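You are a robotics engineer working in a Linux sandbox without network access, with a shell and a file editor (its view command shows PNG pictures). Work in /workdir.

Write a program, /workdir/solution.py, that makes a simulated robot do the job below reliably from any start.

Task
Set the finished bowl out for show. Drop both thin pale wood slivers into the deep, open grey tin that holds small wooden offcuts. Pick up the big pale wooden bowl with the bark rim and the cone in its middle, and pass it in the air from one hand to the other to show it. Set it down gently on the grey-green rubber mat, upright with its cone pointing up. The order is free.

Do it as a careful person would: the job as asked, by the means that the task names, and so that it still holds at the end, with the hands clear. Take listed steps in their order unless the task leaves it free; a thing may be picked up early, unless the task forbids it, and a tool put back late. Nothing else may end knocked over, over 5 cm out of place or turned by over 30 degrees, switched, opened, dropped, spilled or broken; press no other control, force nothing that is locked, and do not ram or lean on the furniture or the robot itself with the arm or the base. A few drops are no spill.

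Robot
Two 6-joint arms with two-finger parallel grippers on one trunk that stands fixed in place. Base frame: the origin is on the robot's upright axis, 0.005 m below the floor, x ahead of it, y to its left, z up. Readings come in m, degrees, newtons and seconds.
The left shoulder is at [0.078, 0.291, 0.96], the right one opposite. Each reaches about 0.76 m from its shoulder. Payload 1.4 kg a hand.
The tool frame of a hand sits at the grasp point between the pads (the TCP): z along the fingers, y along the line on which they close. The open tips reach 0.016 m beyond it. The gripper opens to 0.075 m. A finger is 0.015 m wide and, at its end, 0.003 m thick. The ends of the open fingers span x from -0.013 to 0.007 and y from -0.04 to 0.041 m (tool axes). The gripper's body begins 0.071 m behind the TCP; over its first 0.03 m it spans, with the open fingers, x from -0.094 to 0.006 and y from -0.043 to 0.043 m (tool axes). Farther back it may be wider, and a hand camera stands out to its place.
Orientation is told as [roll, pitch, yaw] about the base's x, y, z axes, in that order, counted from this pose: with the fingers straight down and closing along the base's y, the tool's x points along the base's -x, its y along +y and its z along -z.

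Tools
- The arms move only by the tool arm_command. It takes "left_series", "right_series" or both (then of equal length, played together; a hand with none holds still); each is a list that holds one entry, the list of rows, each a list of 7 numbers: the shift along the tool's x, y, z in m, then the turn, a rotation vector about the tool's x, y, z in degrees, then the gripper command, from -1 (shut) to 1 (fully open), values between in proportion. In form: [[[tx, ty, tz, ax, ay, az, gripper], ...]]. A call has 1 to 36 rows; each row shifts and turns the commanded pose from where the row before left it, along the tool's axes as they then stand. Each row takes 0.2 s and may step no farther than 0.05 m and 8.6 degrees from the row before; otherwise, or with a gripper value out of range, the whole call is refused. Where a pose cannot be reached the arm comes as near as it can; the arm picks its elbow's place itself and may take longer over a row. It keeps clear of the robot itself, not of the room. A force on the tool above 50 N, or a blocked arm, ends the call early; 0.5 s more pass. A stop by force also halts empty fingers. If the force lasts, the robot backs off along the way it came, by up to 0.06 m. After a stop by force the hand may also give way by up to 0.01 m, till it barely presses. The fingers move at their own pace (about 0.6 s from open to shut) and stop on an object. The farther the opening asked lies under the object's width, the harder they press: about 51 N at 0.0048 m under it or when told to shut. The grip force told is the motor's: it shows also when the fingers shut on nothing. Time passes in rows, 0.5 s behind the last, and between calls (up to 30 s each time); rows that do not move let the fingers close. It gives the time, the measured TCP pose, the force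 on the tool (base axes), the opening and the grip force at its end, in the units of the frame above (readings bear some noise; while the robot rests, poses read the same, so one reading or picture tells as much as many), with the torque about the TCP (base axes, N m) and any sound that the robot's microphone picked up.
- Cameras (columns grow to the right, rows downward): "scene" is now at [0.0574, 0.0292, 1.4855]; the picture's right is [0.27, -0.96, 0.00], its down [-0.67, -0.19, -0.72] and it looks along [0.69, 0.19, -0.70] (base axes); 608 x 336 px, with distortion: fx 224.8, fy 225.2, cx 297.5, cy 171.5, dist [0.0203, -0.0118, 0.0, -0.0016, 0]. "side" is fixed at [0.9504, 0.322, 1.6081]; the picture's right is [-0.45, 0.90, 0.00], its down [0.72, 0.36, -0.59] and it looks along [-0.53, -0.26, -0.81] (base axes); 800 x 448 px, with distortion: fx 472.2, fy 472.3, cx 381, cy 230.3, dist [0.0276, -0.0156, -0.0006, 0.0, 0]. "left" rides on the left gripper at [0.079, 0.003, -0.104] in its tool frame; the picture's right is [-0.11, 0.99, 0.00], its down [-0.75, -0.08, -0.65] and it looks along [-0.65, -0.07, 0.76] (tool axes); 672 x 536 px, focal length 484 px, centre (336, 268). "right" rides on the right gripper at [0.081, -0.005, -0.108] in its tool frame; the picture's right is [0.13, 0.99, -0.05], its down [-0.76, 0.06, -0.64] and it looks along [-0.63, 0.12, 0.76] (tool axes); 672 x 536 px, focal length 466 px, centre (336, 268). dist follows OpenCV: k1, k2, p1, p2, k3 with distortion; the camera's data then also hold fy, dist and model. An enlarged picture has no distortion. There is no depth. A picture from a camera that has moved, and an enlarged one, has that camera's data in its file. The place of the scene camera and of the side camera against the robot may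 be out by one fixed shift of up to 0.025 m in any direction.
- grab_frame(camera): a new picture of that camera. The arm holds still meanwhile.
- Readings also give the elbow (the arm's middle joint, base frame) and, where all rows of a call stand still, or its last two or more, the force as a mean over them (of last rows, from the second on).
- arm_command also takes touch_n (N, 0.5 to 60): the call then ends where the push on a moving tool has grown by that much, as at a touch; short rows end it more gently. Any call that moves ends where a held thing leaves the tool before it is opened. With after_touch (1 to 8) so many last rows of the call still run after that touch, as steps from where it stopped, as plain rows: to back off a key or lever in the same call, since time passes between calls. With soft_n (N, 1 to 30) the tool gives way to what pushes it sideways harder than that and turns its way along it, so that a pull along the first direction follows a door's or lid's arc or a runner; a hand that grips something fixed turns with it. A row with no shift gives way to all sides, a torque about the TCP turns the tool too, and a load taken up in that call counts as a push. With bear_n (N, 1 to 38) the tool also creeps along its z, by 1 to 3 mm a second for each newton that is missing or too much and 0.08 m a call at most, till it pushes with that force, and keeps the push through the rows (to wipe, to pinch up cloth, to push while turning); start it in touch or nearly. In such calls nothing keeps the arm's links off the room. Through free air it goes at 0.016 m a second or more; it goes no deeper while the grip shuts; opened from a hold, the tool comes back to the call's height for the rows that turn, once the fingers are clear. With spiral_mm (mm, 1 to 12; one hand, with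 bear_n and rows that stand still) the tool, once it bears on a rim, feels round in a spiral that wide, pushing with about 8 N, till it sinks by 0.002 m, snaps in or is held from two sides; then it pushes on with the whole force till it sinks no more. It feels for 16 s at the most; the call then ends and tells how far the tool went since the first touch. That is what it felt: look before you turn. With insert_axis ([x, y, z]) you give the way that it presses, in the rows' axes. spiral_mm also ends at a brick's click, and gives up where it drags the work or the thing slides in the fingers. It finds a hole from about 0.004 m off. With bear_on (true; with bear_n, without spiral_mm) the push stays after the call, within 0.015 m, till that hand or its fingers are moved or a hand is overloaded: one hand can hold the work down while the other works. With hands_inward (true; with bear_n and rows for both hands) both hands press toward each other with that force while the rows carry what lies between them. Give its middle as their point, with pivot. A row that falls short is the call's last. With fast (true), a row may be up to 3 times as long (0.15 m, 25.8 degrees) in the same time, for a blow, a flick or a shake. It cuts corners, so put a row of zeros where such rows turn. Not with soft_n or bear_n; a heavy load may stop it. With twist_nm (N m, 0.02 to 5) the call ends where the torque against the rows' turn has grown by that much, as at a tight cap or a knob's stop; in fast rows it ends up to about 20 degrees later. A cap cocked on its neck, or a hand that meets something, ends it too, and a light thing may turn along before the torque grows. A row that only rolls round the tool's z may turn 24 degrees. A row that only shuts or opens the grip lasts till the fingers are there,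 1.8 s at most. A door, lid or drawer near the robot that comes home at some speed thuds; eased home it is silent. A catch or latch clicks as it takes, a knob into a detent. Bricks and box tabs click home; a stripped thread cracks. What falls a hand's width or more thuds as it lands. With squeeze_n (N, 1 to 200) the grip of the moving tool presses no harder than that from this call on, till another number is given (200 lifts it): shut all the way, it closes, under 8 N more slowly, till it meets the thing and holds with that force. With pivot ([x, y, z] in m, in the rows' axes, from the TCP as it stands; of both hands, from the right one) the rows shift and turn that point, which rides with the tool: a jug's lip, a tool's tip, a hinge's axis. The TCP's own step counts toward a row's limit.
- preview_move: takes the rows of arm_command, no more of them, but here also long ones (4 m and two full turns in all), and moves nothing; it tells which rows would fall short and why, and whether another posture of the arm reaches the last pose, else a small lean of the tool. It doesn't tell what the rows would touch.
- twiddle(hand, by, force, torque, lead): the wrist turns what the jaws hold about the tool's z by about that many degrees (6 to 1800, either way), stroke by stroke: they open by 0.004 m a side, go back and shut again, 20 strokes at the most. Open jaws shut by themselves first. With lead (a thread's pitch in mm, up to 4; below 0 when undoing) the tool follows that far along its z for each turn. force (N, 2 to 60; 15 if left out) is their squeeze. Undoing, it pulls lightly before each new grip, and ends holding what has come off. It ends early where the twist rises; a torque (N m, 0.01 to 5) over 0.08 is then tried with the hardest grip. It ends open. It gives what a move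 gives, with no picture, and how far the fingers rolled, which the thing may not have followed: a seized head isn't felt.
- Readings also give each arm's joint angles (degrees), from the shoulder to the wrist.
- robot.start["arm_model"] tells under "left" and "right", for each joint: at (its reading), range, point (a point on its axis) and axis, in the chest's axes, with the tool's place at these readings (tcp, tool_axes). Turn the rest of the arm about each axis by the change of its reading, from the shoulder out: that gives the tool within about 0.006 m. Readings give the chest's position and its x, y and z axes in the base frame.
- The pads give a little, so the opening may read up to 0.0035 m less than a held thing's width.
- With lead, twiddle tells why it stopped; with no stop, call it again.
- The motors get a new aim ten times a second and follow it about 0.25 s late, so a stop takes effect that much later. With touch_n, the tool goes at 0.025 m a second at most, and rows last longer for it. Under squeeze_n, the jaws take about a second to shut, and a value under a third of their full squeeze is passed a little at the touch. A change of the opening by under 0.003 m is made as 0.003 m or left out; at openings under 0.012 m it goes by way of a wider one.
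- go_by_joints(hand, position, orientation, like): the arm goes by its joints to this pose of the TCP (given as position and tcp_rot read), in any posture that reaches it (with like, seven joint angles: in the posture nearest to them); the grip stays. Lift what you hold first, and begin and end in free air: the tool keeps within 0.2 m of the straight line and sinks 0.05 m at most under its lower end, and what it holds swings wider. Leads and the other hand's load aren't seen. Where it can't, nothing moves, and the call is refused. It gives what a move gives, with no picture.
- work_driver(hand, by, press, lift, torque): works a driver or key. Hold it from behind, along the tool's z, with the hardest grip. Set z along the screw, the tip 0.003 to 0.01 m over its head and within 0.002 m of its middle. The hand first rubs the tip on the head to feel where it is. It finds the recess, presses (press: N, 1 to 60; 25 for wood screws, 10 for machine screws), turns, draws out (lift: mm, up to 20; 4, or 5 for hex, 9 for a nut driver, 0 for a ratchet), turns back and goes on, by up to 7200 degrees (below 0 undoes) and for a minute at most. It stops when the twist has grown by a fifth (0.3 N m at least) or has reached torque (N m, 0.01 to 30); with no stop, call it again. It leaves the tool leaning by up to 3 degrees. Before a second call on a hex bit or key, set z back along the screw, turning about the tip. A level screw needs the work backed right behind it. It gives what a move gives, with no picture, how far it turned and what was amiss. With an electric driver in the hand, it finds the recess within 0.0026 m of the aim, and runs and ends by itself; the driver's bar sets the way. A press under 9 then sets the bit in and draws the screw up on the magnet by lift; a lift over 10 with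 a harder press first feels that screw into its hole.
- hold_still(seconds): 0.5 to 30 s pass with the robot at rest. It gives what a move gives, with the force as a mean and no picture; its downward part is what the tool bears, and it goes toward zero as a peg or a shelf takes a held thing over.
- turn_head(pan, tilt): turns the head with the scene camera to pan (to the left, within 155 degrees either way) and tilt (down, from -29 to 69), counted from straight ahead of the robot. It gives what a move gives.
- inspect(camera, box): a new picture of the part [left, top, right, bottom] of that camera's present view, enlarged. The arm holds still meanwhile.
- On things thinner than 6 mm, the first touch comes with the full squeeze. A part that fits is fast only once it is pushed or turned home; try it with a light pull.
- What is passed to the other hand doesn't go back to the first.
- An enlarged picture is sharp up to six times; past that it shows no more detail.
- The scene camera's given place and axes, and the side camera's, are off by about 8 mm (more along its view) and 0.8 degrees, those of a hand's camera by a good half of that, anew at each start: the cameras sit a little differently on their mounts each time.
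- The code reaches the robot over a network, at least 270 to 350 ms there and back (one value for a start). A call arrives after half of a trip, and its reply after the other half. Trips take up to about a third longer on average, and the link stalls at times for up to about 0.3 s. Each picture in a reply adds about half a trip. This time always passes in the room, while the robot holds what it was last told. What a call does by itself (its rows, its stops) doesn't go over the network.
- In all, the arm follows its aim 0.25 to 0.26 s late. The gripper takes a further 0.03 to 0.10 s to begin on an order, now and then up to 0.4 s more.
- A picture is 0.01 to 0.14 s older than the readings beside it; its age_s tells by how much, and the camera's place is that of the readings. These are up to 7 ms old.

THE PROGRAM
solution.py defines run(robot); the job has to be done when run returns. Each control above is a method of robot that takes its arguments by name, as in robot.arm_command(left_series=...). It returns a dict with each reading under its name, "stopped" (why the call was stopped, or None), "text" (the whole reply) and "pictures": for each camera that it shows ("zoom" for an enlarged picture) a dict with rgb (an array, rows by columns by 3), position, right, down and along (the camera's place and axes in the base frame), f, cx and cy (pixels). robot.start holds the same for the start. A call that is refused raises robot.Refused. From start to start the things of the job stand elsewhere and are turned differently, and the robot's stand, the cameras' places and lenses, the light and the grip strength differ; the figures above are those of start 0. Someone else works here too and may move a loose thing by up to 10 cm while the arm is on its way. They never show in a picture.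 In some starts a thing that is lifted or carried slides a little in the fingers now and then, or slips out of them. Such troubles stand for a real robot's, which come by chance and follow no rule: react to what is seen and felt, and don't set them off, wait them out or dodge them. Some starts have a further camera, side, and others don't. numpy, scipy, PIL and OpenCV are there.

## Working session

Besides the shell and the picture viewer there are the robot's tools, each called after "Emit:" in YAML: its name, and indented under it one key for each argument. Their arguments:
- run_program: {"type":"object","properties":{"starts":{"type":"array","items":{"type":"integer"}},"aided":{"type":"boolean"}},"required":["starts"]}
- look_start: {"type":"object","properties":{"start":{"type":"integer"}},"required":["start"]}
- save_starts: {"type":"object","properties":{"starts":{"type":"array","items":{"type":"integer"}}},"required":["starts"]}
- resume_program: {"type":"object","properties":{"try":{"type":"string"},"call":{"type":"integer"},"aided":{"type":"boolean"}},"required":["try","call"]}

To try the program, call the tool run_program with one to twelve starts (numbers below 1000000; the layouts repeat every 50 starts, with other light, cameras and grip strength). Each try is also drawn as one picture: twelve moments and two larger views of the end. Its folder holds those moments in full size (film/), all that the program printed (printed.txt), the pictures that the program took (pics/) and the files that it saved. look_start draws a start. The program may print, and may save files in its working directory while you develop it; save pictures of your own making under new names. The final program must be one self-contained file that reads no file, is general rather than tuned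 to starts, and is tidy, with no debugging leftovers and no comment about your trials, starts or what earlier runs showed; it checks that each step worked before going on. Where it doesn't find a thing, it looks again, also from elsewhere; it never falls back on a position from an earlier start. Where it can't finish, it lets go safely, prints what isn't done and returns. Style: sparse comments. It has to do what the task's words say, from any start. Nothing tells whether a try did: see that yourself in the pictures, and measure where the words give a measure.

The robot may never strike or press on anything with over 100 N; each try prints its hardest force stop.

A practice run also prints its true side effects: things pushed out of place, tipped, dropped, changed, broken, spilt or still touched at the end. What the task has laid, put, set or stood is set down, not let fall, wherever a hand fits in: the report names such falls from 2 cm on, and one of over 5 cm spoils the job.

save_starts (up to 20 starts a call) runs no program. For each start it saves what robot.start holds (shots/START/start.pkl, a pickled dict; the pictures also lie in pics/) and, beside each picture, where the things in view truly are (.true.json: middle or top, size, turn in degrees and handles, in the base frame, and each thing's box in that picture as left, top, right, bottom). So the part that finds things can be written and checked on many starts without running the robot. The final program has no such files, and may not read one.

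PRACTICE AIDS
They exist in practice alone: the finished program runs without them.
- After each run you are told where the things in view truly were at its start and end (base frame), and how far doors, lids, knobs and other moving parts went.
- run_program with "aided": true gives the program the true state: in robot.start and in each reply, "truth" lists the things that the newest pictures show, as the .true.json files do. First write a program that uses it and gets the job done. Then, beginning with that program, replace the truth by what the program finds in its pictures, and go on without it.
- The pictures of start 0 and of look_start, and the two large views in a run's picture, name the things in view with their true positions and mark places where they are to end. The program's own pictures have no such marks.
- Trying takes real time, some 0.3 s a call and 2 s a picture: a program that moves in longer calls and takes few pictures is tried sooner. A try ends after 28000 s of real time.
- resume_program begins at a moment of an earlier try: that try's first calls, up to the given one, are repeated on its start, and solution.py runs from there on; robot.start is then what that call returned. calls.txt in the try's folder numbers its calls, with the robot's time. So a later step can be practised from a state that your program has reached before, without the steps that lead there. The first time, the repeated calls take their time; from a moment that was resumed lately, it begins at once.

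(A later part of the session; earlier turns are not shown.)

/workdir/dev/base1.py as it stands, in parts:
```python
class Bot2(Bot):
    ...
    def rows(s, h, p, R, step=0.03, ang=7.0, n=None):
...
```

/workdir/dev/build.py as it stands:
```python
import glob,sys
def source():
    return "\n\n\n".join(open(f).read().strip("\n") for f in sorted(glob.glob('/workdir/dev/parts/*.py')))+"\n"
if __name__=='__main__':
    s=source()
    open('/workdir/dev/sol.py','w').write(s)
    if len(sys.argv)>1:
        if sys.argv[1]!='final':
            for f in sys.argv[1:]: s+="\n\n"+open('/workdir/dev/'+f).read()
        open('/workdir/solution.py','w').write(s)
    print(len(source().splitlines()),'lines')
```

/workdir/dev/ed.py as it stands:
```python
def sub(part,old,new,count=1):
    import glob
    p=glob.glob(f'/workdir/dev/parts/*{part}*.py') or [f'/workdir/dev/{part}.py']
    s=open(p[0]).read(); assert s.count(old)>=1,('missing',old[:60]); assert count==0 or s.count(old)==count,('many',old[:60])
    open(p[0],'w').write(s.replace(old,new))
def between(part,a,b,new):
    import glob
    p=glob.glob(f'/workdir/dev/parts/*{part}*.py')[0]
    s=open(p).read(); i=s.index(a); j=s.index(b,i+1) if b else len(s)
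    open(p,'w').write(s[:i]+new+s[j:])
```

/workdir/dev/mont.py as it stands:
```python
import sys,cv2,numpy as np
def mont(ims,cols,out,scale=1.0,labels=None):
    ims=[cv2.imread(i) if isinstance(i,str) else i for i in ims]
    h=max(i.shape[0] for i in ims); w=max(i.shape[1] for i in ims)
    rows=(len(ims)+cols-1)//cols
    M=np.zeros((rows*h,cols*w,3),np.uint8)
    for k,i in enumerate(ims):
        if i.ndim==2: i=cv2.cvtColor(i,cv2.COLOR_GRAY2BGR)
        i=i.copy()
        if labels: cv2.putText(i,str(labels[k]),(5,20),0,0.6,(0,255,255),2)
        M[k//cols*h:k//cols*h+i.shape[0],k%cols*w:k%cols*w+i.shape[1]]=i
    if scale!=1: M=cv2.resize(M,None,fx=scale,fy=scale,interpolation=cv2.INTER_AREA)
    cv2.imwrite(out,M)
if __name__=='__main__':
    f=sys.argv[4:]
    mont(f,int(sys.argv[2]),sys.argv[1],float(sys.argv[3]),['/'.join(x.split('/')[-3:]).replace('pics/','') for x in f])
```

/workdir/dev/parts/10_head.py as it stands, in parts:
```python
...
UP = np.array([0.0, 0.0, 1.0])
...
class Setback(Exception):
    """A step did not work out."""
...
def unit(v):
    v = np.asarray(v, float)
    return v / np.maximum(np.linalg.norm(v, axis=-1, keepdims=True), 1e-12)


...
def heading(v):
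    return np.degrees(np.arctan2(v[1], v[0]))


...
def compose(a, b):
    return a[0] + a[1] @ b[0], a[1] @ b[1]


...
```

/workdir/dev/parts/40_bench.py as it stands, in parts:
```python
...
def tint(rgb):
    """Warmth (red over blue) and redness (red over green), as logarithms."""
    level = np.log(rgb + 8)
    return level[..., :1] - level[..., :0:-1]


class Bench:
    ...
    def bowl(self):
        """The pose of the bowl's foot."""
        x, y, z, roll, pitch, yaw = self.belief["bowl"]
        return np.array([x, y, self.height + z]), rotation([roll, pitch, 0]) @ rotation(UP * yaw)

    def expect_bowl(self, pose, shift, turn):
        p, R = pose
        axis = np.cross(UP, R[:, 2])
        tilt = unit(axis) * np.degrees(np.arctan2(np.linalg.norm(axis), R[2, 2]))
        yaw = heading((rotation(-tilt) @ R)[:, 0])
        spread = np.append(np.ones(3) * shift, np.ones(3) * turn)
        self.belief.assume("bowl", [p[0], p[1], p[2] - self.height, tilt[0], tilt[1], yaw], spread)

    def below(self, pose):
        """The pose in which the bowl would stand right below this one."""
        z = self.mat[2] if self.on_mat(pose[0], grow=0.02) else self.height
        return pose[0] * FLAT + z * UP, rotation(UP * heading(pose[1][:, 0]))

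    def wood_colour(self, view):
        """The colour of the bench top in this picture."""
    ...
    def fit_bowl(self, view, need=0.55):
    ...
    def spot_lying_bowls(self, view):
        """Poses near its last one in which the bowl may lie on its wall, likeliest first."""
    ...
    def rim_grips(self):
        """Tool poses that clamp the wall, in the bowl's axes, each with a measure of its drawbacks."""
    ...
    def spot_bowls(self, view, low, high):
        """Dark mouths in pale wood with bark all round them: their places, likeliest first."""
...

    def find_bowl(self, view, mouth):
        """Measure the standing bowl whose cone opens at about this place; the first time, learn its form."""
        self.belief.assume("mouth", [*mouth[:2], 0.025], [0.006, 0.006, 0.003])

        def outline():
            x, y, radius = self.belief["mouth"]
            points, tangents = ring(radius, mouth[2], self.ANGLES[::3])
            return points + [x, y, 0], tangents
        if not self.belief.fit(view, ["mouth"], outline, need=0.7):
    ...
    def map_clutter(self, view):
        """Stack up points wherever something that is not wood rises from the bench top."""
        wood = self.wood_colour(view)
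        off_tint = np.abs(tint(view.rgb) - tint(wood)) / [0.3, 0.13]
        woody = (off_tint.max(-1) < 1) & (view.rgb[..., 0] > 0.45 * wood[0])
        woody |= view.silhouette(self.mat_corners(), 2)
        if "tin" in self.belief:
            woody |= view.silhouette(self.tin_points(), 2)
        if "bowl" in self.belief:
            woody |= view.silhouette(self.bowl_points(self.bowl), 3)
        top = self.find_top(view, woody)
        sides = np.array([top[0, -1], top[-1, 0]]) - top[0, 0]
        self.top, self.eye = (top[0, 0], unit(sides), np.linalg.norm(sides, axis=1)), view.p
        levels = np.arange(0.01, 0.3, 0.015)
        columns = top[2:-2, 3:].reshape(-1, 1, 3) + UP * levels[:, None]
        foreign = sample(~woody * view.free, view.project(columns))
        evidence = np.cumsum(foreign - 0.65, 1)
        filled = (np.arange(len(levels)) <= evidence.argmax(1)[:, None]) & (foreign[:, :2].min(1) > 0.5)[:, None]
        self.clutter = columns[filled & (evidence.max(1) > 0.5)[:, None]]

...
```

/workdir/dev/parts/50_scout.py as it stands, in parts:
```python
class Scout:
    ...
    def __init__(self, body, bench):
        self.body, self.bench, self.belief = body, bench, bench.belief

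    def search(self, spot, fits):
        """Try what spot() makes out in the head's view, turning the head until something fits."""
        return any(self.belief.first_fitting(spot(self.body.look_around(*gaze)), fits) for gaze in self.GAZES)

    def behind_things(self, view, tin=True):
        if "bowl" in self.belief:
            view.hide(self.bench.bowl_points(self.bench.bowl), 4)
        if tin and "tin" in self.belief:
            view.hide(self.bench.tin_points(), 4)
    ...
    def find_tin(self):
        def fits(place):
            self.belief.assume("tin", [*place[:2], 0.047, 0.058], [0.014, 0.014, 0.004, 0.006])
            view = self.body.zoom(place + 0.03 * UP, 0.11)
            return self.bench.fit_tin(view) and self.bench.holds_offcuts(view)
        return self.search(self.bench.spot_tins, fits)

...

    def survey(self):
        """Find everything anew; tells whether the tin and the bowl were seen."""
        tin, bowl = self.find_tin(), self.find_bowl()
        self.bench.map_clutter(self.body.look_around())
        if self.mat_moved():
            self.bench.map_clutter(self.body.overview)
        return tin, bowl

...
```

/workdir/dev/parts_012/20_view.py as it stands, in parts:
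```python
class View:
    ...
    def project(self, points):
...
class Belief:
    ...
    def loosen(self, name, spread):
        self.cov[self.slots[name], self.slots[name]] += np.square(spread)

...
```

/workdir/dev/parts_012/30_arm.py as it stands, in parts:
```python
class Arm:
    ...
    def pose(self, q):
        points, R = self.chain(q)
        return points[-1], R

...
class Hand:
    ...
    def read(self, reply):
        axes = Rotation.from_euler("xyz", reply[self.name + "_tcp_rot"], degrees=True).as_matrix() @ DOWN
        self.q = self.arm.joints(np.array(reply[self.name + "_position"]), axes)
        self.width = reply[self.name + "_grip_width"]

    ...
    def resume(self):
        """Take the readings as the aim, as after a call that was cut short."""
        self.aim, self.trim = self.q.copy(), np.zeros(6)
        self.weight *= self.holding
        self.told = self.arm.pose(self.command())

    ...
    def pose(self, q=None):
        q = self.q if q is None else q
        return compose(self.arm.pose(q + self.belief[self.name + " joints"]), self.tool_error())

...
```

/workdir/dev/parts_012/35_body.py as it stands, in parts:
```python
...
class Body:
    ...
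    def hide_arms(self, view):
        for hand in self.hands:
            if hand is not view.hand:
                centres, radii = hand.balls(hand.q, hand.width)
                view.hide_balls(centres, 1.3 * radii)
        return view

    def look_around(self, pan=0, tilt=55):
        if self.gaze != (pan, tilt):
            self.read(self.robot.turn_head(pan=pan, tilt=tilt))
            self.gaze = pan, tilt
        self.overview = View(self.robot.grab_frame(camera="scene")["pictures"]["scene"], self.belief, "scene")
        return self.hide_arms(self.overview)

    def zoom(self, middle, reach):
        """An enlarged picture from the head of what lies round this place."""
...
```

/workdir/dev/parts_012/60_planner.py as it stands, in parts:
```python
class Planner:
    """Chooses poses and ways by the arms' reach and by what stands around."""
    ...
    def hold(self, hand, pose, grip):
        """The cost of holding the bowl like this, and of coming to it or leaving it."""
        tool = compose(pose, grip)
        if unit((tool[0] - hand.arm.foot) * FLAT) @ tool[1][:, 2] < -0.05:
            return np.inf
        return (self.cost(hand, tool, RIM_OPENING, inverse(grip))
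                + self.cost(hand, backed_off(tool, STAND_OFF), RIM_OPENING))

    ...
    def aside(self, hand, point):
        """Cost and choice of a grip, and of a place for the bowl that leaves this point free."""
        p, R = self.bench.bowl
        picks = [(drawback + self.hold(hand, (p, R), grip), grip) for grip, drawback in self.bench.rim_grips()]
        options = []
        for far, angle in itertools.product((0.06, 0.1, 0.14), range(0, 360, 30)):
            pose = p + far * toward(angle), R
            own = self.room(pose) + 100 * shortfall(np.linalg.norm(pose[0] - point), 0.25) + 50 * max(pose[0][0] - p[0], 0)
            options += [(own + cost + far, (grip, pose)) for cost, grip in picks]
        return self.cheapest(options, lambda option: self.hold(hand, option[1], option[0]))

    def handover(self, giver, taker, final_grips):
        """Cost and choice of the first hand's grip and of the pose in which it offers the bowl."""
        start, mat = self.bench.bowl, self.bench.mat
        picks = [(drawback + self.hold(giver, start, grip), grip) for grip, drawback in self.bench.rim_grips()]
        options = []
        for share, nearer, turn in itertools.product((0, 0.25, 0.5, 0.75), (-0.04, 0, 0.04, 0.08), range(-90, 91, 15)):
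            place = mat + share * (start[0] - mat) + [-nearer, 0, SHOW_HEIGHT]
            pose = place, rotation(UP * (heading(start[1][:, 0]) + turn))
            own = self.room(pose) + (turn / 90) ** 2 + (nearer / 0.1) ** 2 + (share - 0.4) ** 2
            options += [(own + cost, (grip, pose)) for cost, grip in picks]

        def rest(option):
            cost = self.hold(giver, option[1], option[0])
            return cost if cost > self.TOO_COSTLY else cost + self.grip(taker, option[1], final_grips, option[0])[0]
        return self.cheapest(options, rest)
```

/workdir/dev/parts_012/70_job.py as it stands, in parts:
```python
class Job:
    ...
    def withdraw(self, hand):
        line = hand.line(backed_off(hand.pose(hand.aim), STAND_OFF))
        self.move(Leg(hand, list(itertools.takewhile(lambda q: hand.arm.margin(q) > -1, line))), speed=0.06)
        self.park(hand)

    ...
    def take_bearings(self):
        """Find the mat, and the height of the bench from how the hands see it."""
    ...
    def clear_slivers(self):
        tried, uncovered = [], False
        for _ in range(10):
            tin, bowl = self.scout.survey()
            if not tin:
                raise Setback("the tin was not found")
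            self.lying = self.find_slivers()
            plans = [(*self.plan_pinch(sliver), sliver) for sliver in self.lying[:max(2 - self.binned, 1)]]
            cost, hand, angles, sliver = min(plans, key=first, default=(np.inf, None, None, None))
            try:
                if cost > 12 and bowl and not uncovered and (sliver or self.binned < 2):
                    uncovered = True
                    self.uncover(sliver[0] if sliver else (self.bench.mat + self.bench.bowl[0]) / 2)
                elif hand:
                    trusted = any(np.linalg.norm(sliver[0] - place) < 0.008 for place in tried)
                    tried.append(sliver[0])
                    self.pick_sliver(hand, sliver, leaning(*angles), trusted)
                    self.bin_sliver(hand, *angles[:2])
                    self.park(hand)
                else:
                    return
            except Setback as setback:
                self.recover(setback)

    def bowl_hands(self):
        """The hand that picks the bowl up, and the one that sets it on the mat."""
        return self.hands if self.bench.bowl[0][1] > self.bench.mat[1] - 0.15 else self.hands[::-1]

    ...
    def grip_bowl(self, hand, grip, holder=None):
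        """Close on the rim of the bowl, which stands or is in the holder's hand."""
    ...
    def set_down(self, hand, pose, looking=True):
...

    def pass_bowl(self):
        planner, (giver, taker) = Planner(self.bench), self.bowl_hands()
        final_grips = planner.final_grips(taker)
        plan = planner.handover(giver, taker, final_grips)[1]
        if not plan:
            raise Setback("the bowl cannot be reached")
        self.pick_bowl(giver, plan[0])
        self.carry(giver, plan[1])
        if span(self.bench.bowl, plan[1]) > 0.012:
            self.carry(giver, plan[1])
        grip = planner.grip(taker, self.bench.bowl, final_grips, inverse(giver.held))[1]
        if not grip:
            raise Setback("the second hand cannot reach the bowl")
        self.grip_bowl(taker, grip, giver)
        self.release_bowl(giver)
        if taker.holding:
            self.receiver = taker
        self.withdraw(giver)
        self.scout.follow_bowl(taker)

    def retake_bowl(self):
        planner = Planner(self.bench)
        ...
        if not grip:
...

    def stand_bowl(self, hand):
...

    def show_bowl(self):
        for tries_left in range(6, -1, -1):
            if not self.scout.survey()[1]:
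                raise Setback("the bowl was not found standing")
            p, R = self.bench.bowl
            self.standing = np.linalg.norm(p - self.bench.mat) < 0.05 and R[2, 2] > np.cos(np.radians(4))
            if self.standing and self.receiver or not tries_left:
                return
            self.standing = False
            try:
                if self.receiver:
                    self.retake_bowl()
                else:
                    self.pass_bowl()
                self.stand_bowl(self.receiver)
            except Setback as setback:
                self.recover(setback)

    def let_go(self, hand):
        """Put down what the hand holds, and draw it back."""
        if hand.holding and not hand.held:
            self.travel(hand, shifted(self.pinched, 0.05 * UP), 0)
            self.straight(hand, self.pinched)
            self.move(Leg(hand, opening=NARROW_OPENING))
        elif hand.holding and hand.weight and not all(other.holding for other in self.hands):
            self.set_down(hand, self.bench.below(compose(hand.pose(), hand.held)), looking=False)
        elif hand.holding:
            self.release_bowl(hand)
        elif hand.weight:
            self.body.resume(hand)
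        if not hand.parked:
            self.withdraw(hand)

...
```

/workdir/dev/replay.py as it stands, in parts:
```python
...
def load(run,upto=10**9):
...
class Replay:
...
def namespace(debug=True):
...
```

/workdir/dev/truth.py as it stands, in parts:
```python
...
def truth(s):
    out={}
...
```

```bash
cd /workdir/dev && python - <<'E'
from ed import *
between('scout','    def find_bowl','    def survey','''    def find_standing_bowl(self):
        def spot(_):
            return self.bench.spot_bowls(self.body.zoom(self.bench.mat, 0.45), [0.2, -0.8], [0.9, 0.8])
        return self.search(spot, lambda mouth: self.bench.find_bowl(self.body.zoom(mouth - 0.04 * UP, 0.21), mouth))

    def find_lying_bowl(self):
        def fits(pose):
            self.bench.expect_bowl(pose, 0.008, 5)
            return self.bench.fit_bowl(self.body.zoom(pose[0] + 0.07 * UP, 0.22), need=0.8)
        return self.search(lambda _: self.bench.spot_lying_bowls(self.body.zoom(self.bench.bowl[0], 0.35)), fits)

''')
sub('scout','tin, bowl = self.find_tin(), self.find_bowl()','tin, bowl = self.find_tin(), self.find_standing_bowl() or "bowl" in self.belief and self.find_lying_bowl()')
sub('planner','    def handover(self','''    def righting(self, hand):
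        """Cost and choice of a grip, on the raised side if it can be, to roll the lying bowl onto its foot."""
        lying = self.bench.bowl
        grips = [(drawback + self.hold(hand, self.bench.below(lying), grip) + 10 * (1 - lying[1][2] @ unit(grip[0])), grip)
                 for grip, drawback in self.bench.rim_grips()]
        return self.grip(hand, lying, grips)

    def handover(self''')
sub('job','    def pass_bowl(self','''    def right_bowl(self):
        for hand in [self.receiver] if self.receiver else self.bowl_hands():
            grip = Planner(self.bench).righting(hand)[1]
            if grip:
                self.grip_bowl(hand, grip)
                self.set_down(hand, self.bench.below(self.bench.bowl), looking=False)
                self.withdraw(hand)
                return
        raise Setback("the lying bowl cannot be reached")

    def pass_bowl(self''')
between('job','            p, R = self.bench.bowl\n            self.standing','            except Setback','''            p, R = self.bench.bowl
            tilt = np.degrees(np.arccos(min(R[2, 2], 1)))
            self.standing = np.linalg.norm(p - self.bench.mat) < 0.05 and tilt < 4
            if self.standing and self.receiver or not tries_left:
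                return
            self.standing = False
            try:
                if tilt > 12:
                    self.right_bowl()
                    continue
                if self.receiver:
                    self.retake_bowl()
                else:
                    self.pass_bowl()
                self.stand_bowl(self.receiver)
''')
sub('job','''        elif hand.weight:
            self.body.resume(hand)
''','''        elif hand.held and hand.opening == 0:
            self.bench.expect_bowl(compose(hand.pose(), hand.held), 0.02, 10)
            self.body.resume(hand)
            hand.held = None
''')
E
cd /workdir/runs/012_start5; python - <<'E'
import pickle
rec=pickle.load(open('rec.pkl','rb'))
last=None
for i,(n,k,r) in enumerate(rec):
    if isinstance(r,str): continue
    T=[(t['name'],t['centre'],t['size'],t['tilt']) for t in r.get('truth',[]) if 'store glue' in t['name']]
    if T and T!=last: print(i,n,T); last=T
E
grep -n "pass_bowl" -A22 out.txt | cut -c1-200; ls o*clutter*; cd /workdir/dev; python mont.py /tmp/m.jpg 1 2 $(ls ../runs/012_start5/o*clutter* | sed -n '4p')
```

```text
100: 84   131   pass_bowl ()
101- 84   131     handover -> (0.78,(([-0.092 0.077 0.062],R(z-40,x-130)),([0.479 0.269 0.840],R(z0,x-15)))) 0.1s
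102- 84   131     pick_bowl (left,([-0.092 0.077 0.062],R(z-40,x-130)))
103- 84   131       grip_bowl (left,([-0.092 0.077 0.062],R(z-40,x-130)))
104- 84   131         travel (left,([0.364 0.529 0.942],R(z-40,x-130)),0.05)
105- 85   144           mv l [169 472 1070] e [-2 0 -2] [0.1 0.2 0.3] q [-59 -20 101 78 90 -0] w49.9/0 F [-1 1 1] 
106- 86   148           mv l [361 530 940] e [-4 1 -1] [0.3 0.4 0.4] q [-59 42 77 75 30 -18] w49.9/0 F [-1 -4 -0] 
107- 87   148         fit bowl scene 0.97 [504 411 -0][0.1 -0.0 -0.5] true [499 415 -2] tilt 0 yaw -176.0
108- 88   148         fit bowl left 0.94 [503 410 -0][0.1 -0.1 -0.5] true [499 415 -2] tilt 0 yaw -176.0
109- 89   152         mv l [363 532 867] e [-1 3 5] [0.7 -0.3 0.5] q [-58 49 83 64 31 -20] w49.9/0 F [-0 -0 2] 
110- 90   154         mv l [362 527 859] e [-2 -1 -3] [-0.6 0.4 -0.2] q [-58 51 83 64 30 -20] w49.9/0 F [-2 -4 1] 
111- 91   156         mv l [364 529 857] e [1 -0 -5] [0.1 -0.0 -0.2] q [-58 51 83 63 30 -20] w49.9/0 F [0 -0 0] 
112- 92   157         mv l [363 528 858] e [-0 -1 -4] [-0.3 0.2 -0.2] q [-58 51 83 64 30 -20] w49.9/0 F [0 1 -2] 
113- 93   157         fit bowl scene 0.96 [503 410 -0][0.1 -0.1 -0.5] true [499 415 -2] tilt 0 yaw -176.0
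114- 94   157         fit bowl left 0.83 [502 410 0][0.0 -0.0 -0.4] true [499 415 -2] tilt 0 yaw -176.0
115- 95   162         mv l [410 493 825] e [-1 5 -5] [0.8 0.1 -0.0] q [-50 50 91 40 30 -3] w49.9/0 F [2 5 -1] 
116- 96   163         mv l [409 486 828] e [-2 -2 -2] [-0.2 0.4 0.1] q [-50 49 93 40 29 -2] w49.9/0 F [2 5 -2] 
117- 97   165         mv l [409 485 829] e [-1 -3 -2] [-0.5 0.6 0.2] q [-50 49 93 40 29 -1] w49.9/0 F [-0 -1 -1] 
118- 98   167         mv l [411 488 833] e [0 -0 3] [-0.4 -0.0 -0.0] q [-50 49 92 41 29 -2] w49.9/0 F [-0 -1 -0] 
119- 99   170         mv l [410 490 828] e [-0 2 -2] [1.6 0.4 -0.6] q [-50 49 92 41 30 -3] w10.1/51 F [-1 -0 0] W0.0/1.6
120- 99   170       carry (left,([0.502 0.410 0.818],R(z0,x-0)))
121-100   175         mv l [407 489 867] e [-3 -1 -11] [-0.0 1.0 -0.2] q [-50 44 90 48 31 -3] w10.1/52 F [1 0 -8] W5.0/6.0
122-101   175         fit bowl scene 0.93 [500 411 36][-1.3 1.2 1.8] true [499 418 33] tilt 2 yaw -173.0
o014_006_clutter.jpg
o043_019_clutter.jpg
o074_032_clutter.jpg
o083_037_clutter.jpg
o138_057_clutter.jpg
```

View /tmp/m.jpg

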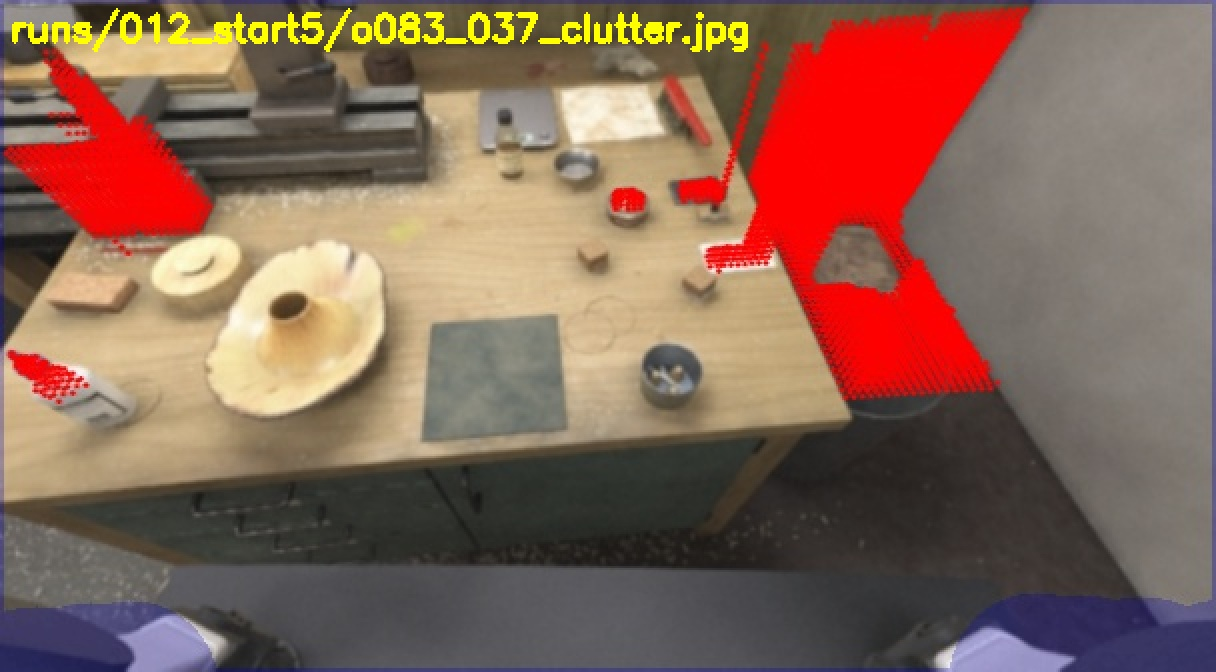

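```bash
cd /workdir/dev && python - <<'E'
from truth import truth
import numpy as np, collections
near=collections.defaultdict(list)
for s in range(40):
    T=truth(s); b=[t for t in T if t['name']=='volcano bowl'][0]
    for t in T:
        if t['centre'][0]<0.68 and t['size'][2]>0.05 and t['name'] not in('volcano bowl','scrap tin'): near[t['name']].append((s,*np.round(t['centre'][:2],2).tolist()))
for k,v in near.items(): print(k,len(v),v[:14])
print(sorted({(t['name'],round(t['size'][2],2)) for t in truth(5)}))
E
cat > state.py <<'E'
"""state(run): the job as it was at the end of the first survey, with the overview picture."""
import replay,os,pickle,glob,sys,io,contextlib
import numpy as np
def make(run):
    ns=replay.namespace(False); r=replay.Replay(run); j=ns['Job'](r)
    j.take_bearings(); j.scout.find_tin(); j.scout.find_standing_bowl()
    nxt=[x[2] for x in r.rec[r.i+1:] if x[0]=='grab_frame'][0]
    B=j.belief
    pickle.dump(dict(mean=B.mean,cov=B.cov,slots=B.slots,radii=j.bench.radii,flaws=j.bench.flaws,pic=nxt['pictures']['scene'],truth=nxt.get('truth'),start={k:v for k,v in r.start.items() if k!='pictures'}),open(f'/workdir/dev/states/{run}.pkl','wb'))
def load(ns,f):
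    d=pickle.load(open(f,'rb'))
    class R: start=d['start']
    j=ns['Job'](R); B=j.belief; B.mean,B.cov,B.slots=d['mean'],d['cov'],d['slots']; j.bench.radii=d['radii']; j.bench.flaws=d['flaws']
    for h in j.hands: h.q=ns['PARKED'].copy(); h.resume()
    return j,j.body.hide_arms(ns['View'](d['pic'],B,'scene')),d
def files():
    import re
    return sorted(glob.glob('/workdir/dev/states/*.pkl'),key=lambda f:int(re.search(r'start(\d+)',f).group(1)))
if __name__=='__main__':
    os.makedirs('states',exist_ok=True)
    from multiprocessing import Pool
    runs=[os.path.basename(d) for p in sys.argv[1:] for d in glob.glob(f'/workdir/runs/{p}*')]
    Pool(4).map(make,runs)
E
nproc; time python state.py 010 011 012; ls states
```

```text
2
Still running in the background as job /tmp/bash_jobs.1000/0a6743921960 (pid 3325).< truncated: earlier output is in /tmp/bash_jobs.1000/0a6743921960/stderr >
 in run
    self._target(*self._args, **self._kwargs)
    ~~~~~~~~~~~~^^^^^^^^^^^^^^^^^^^^^^^^^^^^^
    result = (True, func(*args, **kwds))
                    ~~~~^^^^^^^^^^^^^^^
    return list(map(*args))
  File "/workdir/dev/state.py", line 6, in make
    j.take_bearings(); j.scout.find_tin(); j.scout.find_standing_bowl()
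                                           ~~~~~~~~~~~~~~~~~~~~~~~~~~^^
  File "/tmp/replay_src.py", line 1080, in find_standing_bowl
    return self.search(spot, lambda mouth: self.bench.find_bowl(self.body.zoom(mouth - 0.04 * UP, 0.21), mouth))
           ~~~~~~~~~~~^^^^^^^^^^^^^^^^^^^^^^^^^^^^^^^^^^^^^^^^^^^^^^^^^^^^^^^^^^^^^^^^^^^^^^^^^^^^^^^^^^^^^^^^^^
  File "/tmp/replay_src.py", line 1052, in search
    return any(self.belief.first_fitting(spot(self.body.look_around(*gaze)), fits) for gaze in self.GAZES)
  File "/tmp/replay_src.py", line 1052, in <genexpr>
    return any(self.belief.first_fitting(spot(self.body.look_around(*gaze)), fits) for gaze in self.GAZES)
                                              ~~~~~~~~~~~~~~~~~~~~~^^^^^^^
  File "/tmp/replay_src.py", line 622, in look_around
    self.overview = View(self.robot.grab_frame(camera="scene")["pictures"]["scene"], self.belief, "scene")
                         ~~~~~~~~~~~~~~~~~~~~~^^^^^^^^^^^^^^^^
  File "/workdir/dev/replay.py", line 21, in call
    if s.i>=len(s.rec) or s.rec[s.i][0]!=name: raise End(f'diverged at {s.i}: {name}')
                                               ^^^^^^^^^^^^^^^^^^^^^^^^^^^^^^^^^^^^^^^
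replay.End: diverged at 11: grab_frame
Process ForkPoolWorker-4:
Traceback (most recent call last):
  File "/workdir/dev/state.py", line 6, in make
    j.take_bearings(); j.scout.find_tin(); j.scout.find_standing_bowl()
                                           ~~~~~~~~~~~~~~~~~~~~~~~~~~^^
  File "/tmp/replay_src.py", line 1080, in find_standing_bowl
    return self.search(spot, lambda mouth: self.bench.find_bowl(self.body.zoom(mouth - 0.04 * UP, 0.21), mouth))
           ~~~~~~~~~~~^^^^^^^^^^^^^^^^^^^^^^^^^^^^^^^^^^^^^^^^^^^^^^^^^^^^^^^^^^^^^^^^^^^^^^^^^^^^^^^^^^^^^^^^^^
  File "/tmp/replay_src.py", line 1052, in search
    return any(self.belief.first_fitting(spot(self.body.look_around(*gaze)), fits) for gaze in self.GAZES)
  File "/tmp/replay_src.py", line 1052, in <genexpr>
    return any(self.belief.first_fitting(spot(self.body.look_around(*gaze)), fits) for gaze in self.GAZES)
                                              ~~~~~~~~~~~~~~~~~~~~~^^^^^^^
  File "/tmp/replay_src.py", line 622, in look_around
    self.overview = View(self.robot.grab_frame(camera="scene")["pictures"]["scene"], self.belief, "scene")
                         ~~~~~~~~~~~~~~~~~~~~~^^^^^^^^^^^^^^^^
  File "/workdir/dev/replay.py", line 21, in call
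    if s.i>=len(s.rec) or s.rec[s.i][0]!=name: raise End(f'diverged at {s.i}: {name}')
                                               ^^^^^^^^^^^^^^^^^^^^^^^^^^^^^^^^^^^^^^^
replay.End: diverged at 11: grab_frame
```

```bash
kill -- -$(cat /tmp/bash_jobs.1000/0a6743921960/pid); cat /tmp/bash_jobs.1000/0a6743921960/stdout; head -5 /tmp/bash_jobs.1000/0a6743921960/stderr; cd /workdir/dev; ls states
python - <<'E'
from truth import truth
import numpy as np, collections
near=collections.defaultdict(list)
for s in range(40):
    T=truth(s)
    for t in T:
        if t['centre'][0]<0.68 and t['size'][2]>0.05 and t['name'] not in('volcano bowl','scrap tin'): near[t['name']].append((s,*np.round(t['centre'][:2],2).tolist()))
for k,v in near.items(): print(k,len(v),v[:14])
print(sorted({(t['name'],round(t['size'][2],2)) for t in truth(5)}))
E
```

```text
2
Traceback (most recent call last):
  File "<stdin>", line 7, in <module>
KeyError: 'size'
Process ForkPoolWorker-1:
Traceback (most recent call last):
012_start10.pkl
012_start11.pkl
012_start12.pkl
012_start5.pkl
012_start6.pkl
012_start7.pkl
012_start8.pkl
012_start9.pklTraceback (most recent call last):
  File "<stdin>", line 7, in <module>
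KeyError: 'size'
```

```bash
cd /workdir/dev; python - <<'E'
from truth import truth
import numpy as np, collections
near=collections.defaultdict(list)
for s in range(40):
    T=truth(s)
    for t in T:
        if t['centre'][0]<0.70 and t['name'] not in('volcano bowl','scrap tin','rubber mat','wood sliver') and 'stub' not in t['name']: near[t['name']].append((s,*np.round(t['centre'][:2],2).tolist()))
for k,v in near.items(): print(k,len(v),v[:14])
print(sorted({(t['name'],tuple(t.get('size',[]))) for t in truth(5)}))
E
python - <<'E'
s=open('/workdir/dev/state.py').read()
s=s.replace("    j.take_bearings();","""    la=j.body.look_around
    def look(*a):
        if j.body.overview is not None and r.rec[r.i+1][0]!='grab_frame': return j.body.overview
        return la(*a)
    j.body.look_around=look
    j.take_bearings();""")
s=s[:s.index("    from multiprocessing")]+"""    for run in [os.path.basename(d) for p in sys.argv[1:] for d in glob.glob(f'/workdir/runs/{p}*')]:
        if os.path.exists(f'states/{run}.pkl'): continue
        try: make(run)
        except BaseException as e: print(run,repr(e))
"""
open('/workdir/dev/state.py','w').write(s)
E
time timeout 300 python state.py 010 011; cat > /tmp/t.py <<'E'
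import sys; sys.path.insert(0,'/workdir/dev')
import replay,state,cv2,numpy as np
ns=replay.namespace(False); tint=ns['tint']; rows=[]
for f in [state.files()[i] for i in (5,2,6,7,9,10)]:
    j,v,d=state.load(ns,f); w=j.bench.wood_colour(v); t=tint(v.rgb)-tint(w); print(f[-16:],w,tint(w))
    a=cv2.applyColorMap(np.clip(128+t[...,0]*400,0,255).astype(np.uint8),cv2.COLORMAP_TWILIGHT_SHIFTED)
    b=cv2.applyColorMap(np.clip(128+(t[...,1])*1000,0,255).astype(np.uint8),cv2.COLORMAP_TWILIGHT_SHIFTED)
    rows.append(np.hstack([v.rgb[:260,:500,::-1].astype(np.uint8),a[:260,:500],b[:260,:500]]))
cv2.imwrite('/tmp/m.jpg',np.vstack(rows))
E
python /tmp/t.py
```

```text
oil applicator 12 [(1, 0.62, -0.18), (2, 0.65, -0.36), (15, 0.66, -0.19), (18, 0.63, -0.08), (20, 0.69, -0.24), (21, 0.63, -0.13), (25, 0.67, -0.21), (28, 0.67, -0.11), (30, 0.59, -0.26), (33, 0.62, -0.11), (34, 0.63, -0.16), (39, 0.67, -0.28)]
top drawer 12 [(2, 0.64, 0.4), (10, 0.6, 0.42), (11, 0.54, 0.56), (12, 0.57, 0.47), (16, 0.6, 0.44), (19, 0.62, 0.46), (21, 0.49, 0.55), (25, 0.54, 0.45), (27, 0.54, 0.53), (28, 0.53, 0.56), (36, 0.6, 0.48), (37, 0.54, 0.5)]
bench cupboard door 9 [(2, 0.39, -0.2), (7, 0.42, -0.16), (10, 0.39, -0.18), (12, 0.4, -0.16), (16, 0.37, -0.14), (19, 0.38, -0.14), (25, 0.39, -0.18), (26, 0.38, -0.15), (38, 0.36, -0.23)]
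glue bottle 5 [(3, 0.62, -0.24), (18, 0.46, -0.29), (22, 0.41, -0.45), (25, 0.4, 0.62), (29, 0.57, 0.45)]
felt wax applicator 15 [(3, 0.67, -0.32), (5, 0.63, -0.2), (10, 0.65, -0.35), (11, 0.68, -0.23), (14, 0.62, -0.35), (15, 0.63, -0.31), (16, 0.63, -0.35), (19, 0.66, -0.36), (20, 0.64, -0.39), (26, 0.68, -0.37), (27, 0.69, -0.28), (28, 0.68, -0.27), (30, 0.56, -0.34), (33, 0.61, -0.2)]
lid 18 [(4, 0.53, 0.55), (7, 0.42, 0.64), (8, 0.57, -0.35), (11, 0.44, 0.63), (13, 0.4, -0.37), (17, 0.56, -0.29), (18, 0.35, 0.61), (20, 0.44, 0.56), (20, 0.6, 0.52), (26, 0.51, 0.58), (28, 0.62, -0.18), (32, 0.55, -0.34), (35, 0.5, -0.31), (36, 0.52, -0.44)]
deionised water bottle 3 [(4, 0.53, 0.55), (20, 0.44, 0.56), (32, 0.55, -0.34)]
polish cap 4 [(4, 0.64, 0.5), (14, 0.68, 0.13), (27, 0.53, 0.49), (29, 0.68, 0.49)]
polish can 2 [(4, 0.64, 0.5), (27, 0.53, 0.49)]
green dye bottle 2 [(7, 0.42, 0.64), (11, 0.44, 0.63)]
second drawer 4 [(10, 0.59, 0.42), (12, 0.57, 0.47), (16, 0.6, 0.44), (21, 0.49, 0.55)]
penetrating oil can 4 [(13, 0.4, -0.37), (17, 0.56, -0.29), (37, 0.49, 0.39), (38, 0.55, 0.5)]
mount board show card 8 [(15, 0.62, -0.41), (16, 0.68, -0.48), (19, 0.69, -0.49), (20, 0.68, -0.52), (21, 0.68, -0.38), (36, 0.7, -0.47), (38, 0.68, -0.56), (39, 0.64, -0.54)]
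oil bottle 8 [(18, 0.35, 0.61), (20, 0.6, 0.52), (26, 0.51, 0.58), (28, 0.62, -0.18), (35, 0.5, -0.31), (36, 0.52, -0.44), (37, 0.5, -0.44), (39, 0.5, -0.44)]
birch blank 1 [(21, 0.67, 0.39)]
sanding block 1 [(21, 0.64, 0.58)]
[('felt wax applicator', (0.044, 0.044, 0.036)), ('parted off stub', (0.022, 0.022, 0.022)), ('parted off stub', (0.022, 0.022, 0.026)), ('parted off stub', (0.023, 0.023, 0.025)), ('rubber mat', (0.212, 0.212, 0.005)), ('scrap tin', (0.088, 0.086, 0.055)), ('volcano bowl', (0.324, 0.244, 0.117)), ('wood sliver', (0.035, 0.009, 0.004)), ('wood sliver', (0.056, 0.009, 0.004))]
010_start0 IndexError('list index out of range')
011_start3 End('diverged at 13: inspect')
011_start1 End('diverged at 13: inspect')
011_start4 End('diverged at 13: inspect')
011_start2 End('diverged at 13: inspect')
real	0m7.260s
user	0m9.116s
sys	0m0.472s
Traceback (most recent call last):
  File "/tmp/t.py", line 4, in <module>
    for f in [state.files()[i] for i in (5,2,6,7,9,10)]:
              ~~~~~~~~~~~~~^^^
IndexError: list index out of range
```

View /tmp/m.jpg

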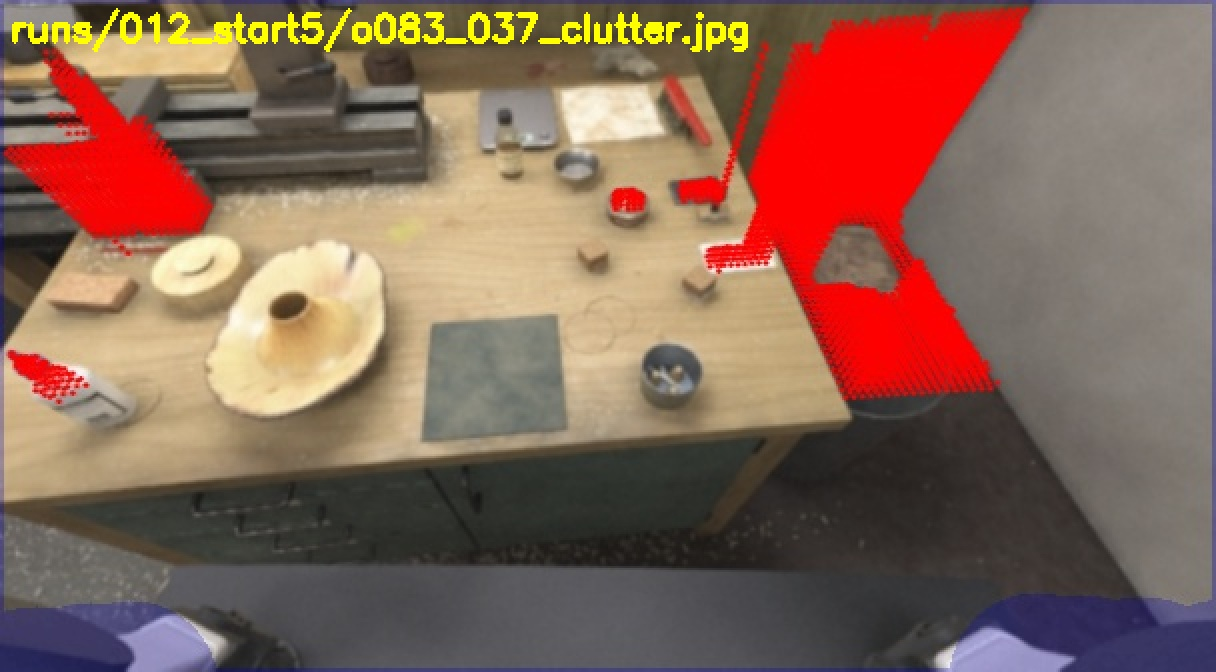

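```bash
cd /workdir/dev; sed -i 's/(5,2,6,7,9,10)/(0,2,3,4,6)/' /tmp/t.py; python /tmp/t.py
```

```text
s/012_start5.pkl [213.1983  185.77597 144.03978] [0.3749175  0.13235712]
s/012_start7.pkl [228.6981  170.07188 104.27252] [0.7458563  0.28459835]
s/012_start8.pkl [171.82333 144.61801  95.52121] [0.5521984  0.16403675]
s/012_start9.pkl [250.40317 196.86115 127.9085 ] [0.642539  0.2321887]
/012_start11.pkl [222.84618 181.2717  122.68739] [0.5689435  0.19856787]
```

View /tmp/m.jpg

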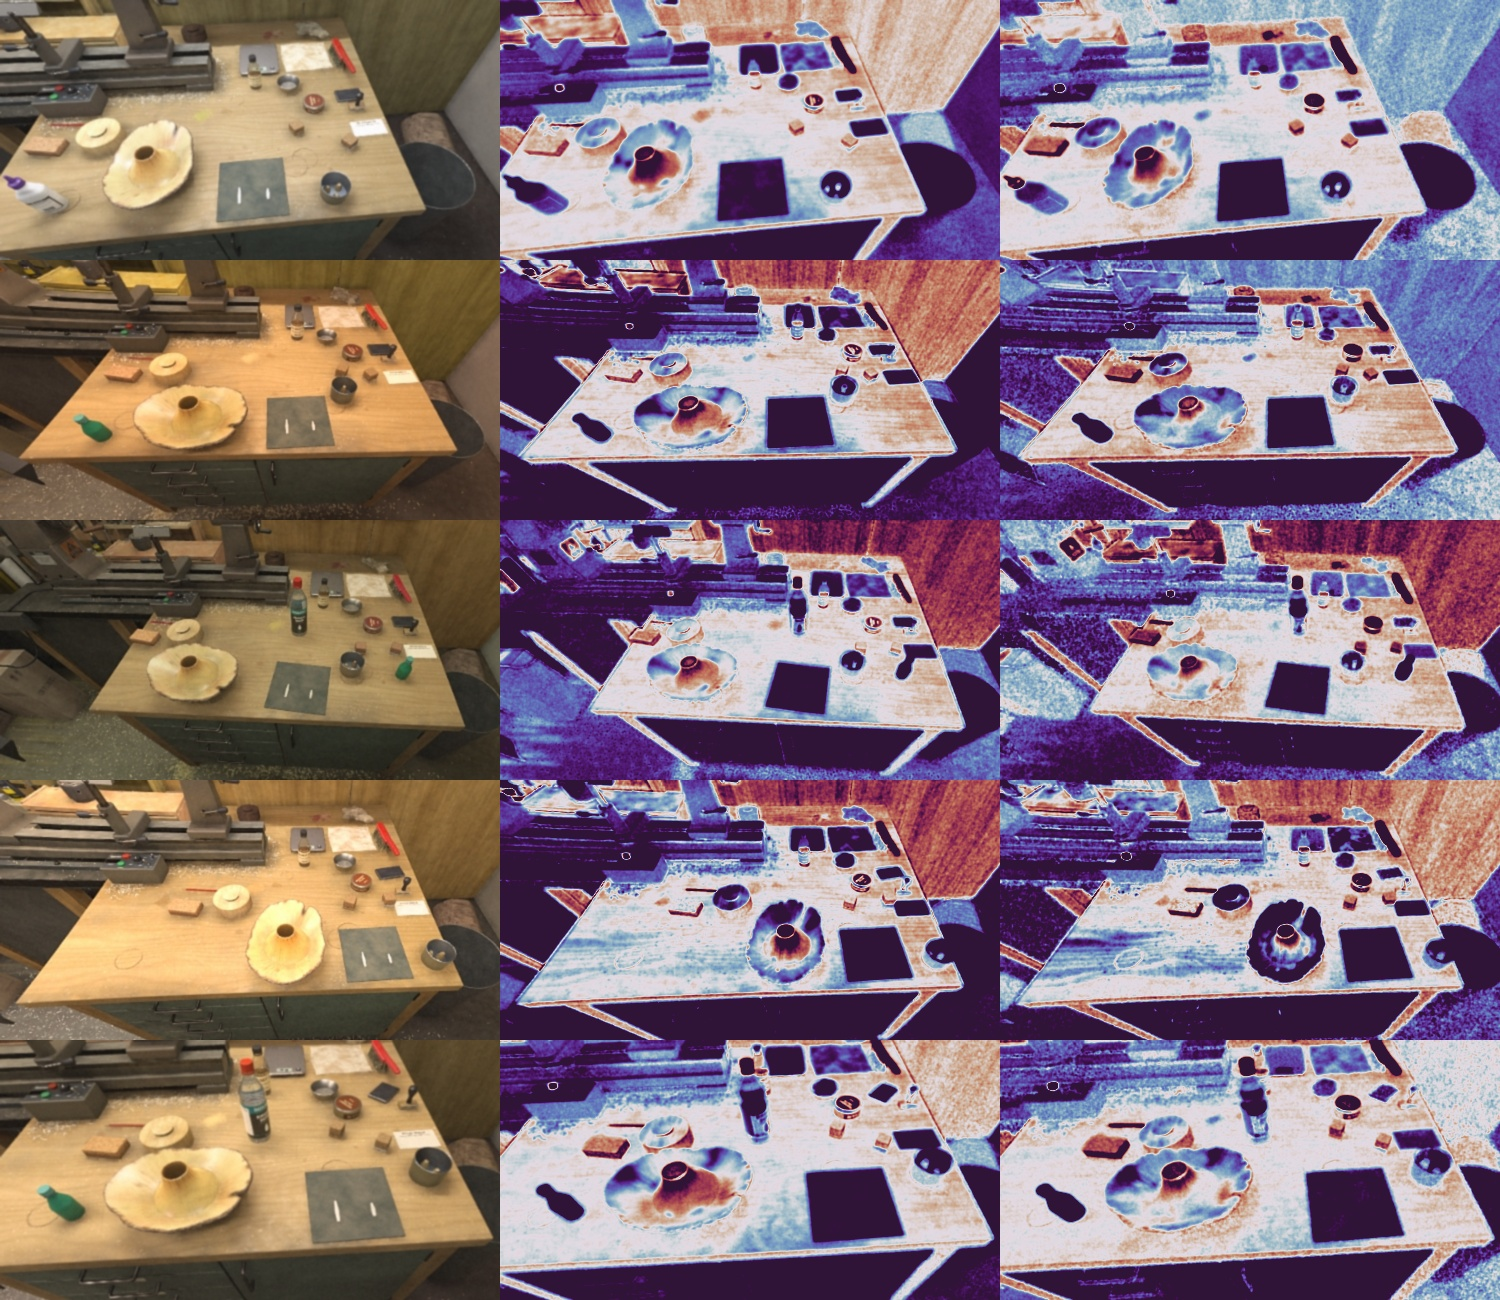

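```bash
cd /workdir/dev; python - <<'E'
from ed import *
sub('bench','''        off_tint = np.abs(tint(view.rgb) - tint(wood)) / [0.3, 0.13]
        woody = (off_tint.max(-1) < 1) & (view.rgb[..., 0] > 0.45 * wood[0])
''','''        off_tint = np.abs(tint(view.rgb) - tint(wood)) / [0.16, 0.075]
        glaring = view.rgb[..., 0] > 245
        woody = (off_tint.max(-1) < 1 + glaring) & (view.rgb[..., 0] > 0.5 * wood[0])
''')
sub('body','''    def look_around(self, pan=0, tilt=55):''','''    def look_around(self, pan, tilt):''')
sub('body','''            self.gaze = pan, tilt
''','''            self.belief.loosen("scene", [0.002] * 3 + [0.1] * 3)
            self.gaze = pan, tilt
''')
sub('scout','''bench.belief

''','''bench.belief
        self.pan = 0

    def face(self, point):
        self.pan = int(np.clip(heading(point), -20, 20))

    def look(self, gaze=GAZES[0]):
        return self.body.look_around(self.pan + gaze[0], gaze[1])

''')
sub('scout','self.body.look_around(*gaze)','self.look(gaze)')
sub('scout','self.body.look_around()','self.look()',0)
sub('job','''    def show_bowl(self):
''','''    def show_bowl(self):
        if "bowl" in self.belief:
            self.scout.face(self.bench.mat + self.bench.bowl[0])
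''')
E
cat > clut.py <<'E'
import sys; sys.path.insert(0,'/workdir/dev')
import replay,state,cv2,re,numpy as np
from truth import truth
ns=replay.namespace(False); rows=[]; want=[int(a) for a in sys.argv[1:]]; seen=set()
for f in state.files()[::-1]:
    s=int(re.search(r'start(\d+)',f).group(1))
    if want and s not in want or s in seen: continue
    seen.add(s)
    j,v,d=state.load(ns,f); b=j.bench; b.map_clutter(v)
    im=cv2.resize(np.ascontiguousarray(d['pic']['rgb'][:260,:,::-1]),None,fx=1.25,fy=1.25,interpolation=cv2.INTER_CUBIC)
    C=b.clutter; base={}
    for c in C: base[(c[0],c[1])]=max(base.get((c[0],c[1]),0),c[2]-b.height)
    for (x,y),h in base.items():
        u=v.project([x,y,b.height])*1.25; cv2.circle(im,(int(u[0]*16),int(u[1]*16)),20,(255,0,0) if h<0.05 else (0,255,0) if h<0.1 else (0,255,255) if h<0.17 else (0,0,255),-1,cv2.LINE_AA,4)
    c,a,z=b.top; P=np.array([c,c+a[0]*z[0],c+a[0]*z[0]+a[1]*z[1],c+a[1]*z[1],c]); P=ns['subdivide'](P,0.02)
    cv2.polylines(im,[(v.project(P)*1.25).astype(np.int32)],False,(255,255,0),1)
    cv2.putText(im,str(s),(5,20),0,0.7,(0,255,255),2); rows.append(im)
    if s%50<40:
        for t in truth(s%50):
            if re.search('bottle|can$',t['name']) and t['centre'][0]<0.7:
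                dd=np.hypot(*(C[:,:2]-t['centre'][:2]).T); print(s,t['name'],t['centre'][:2],'h',round(2*(t['centre'][2]-b.height),3),'mapped',round((C[dd<0.035,2].max(initial=b.height)-b.height),3))
rows=rows[::-1]
if len(rows)%2: rows.append(rows[0]*0)
cv2.imwrite('/tmp/m.jpg',np.vstack([np.hstack(rows[i:i+2]) for i in range(0,len(rows),2)]))
E
python clut.py
```

```text
11 green dye bottle [0.44, 0.629] h 0.104 mapped 0.13
7 green dye bottle [0.425, 0.641] h 0.086 mapped 0.295
```

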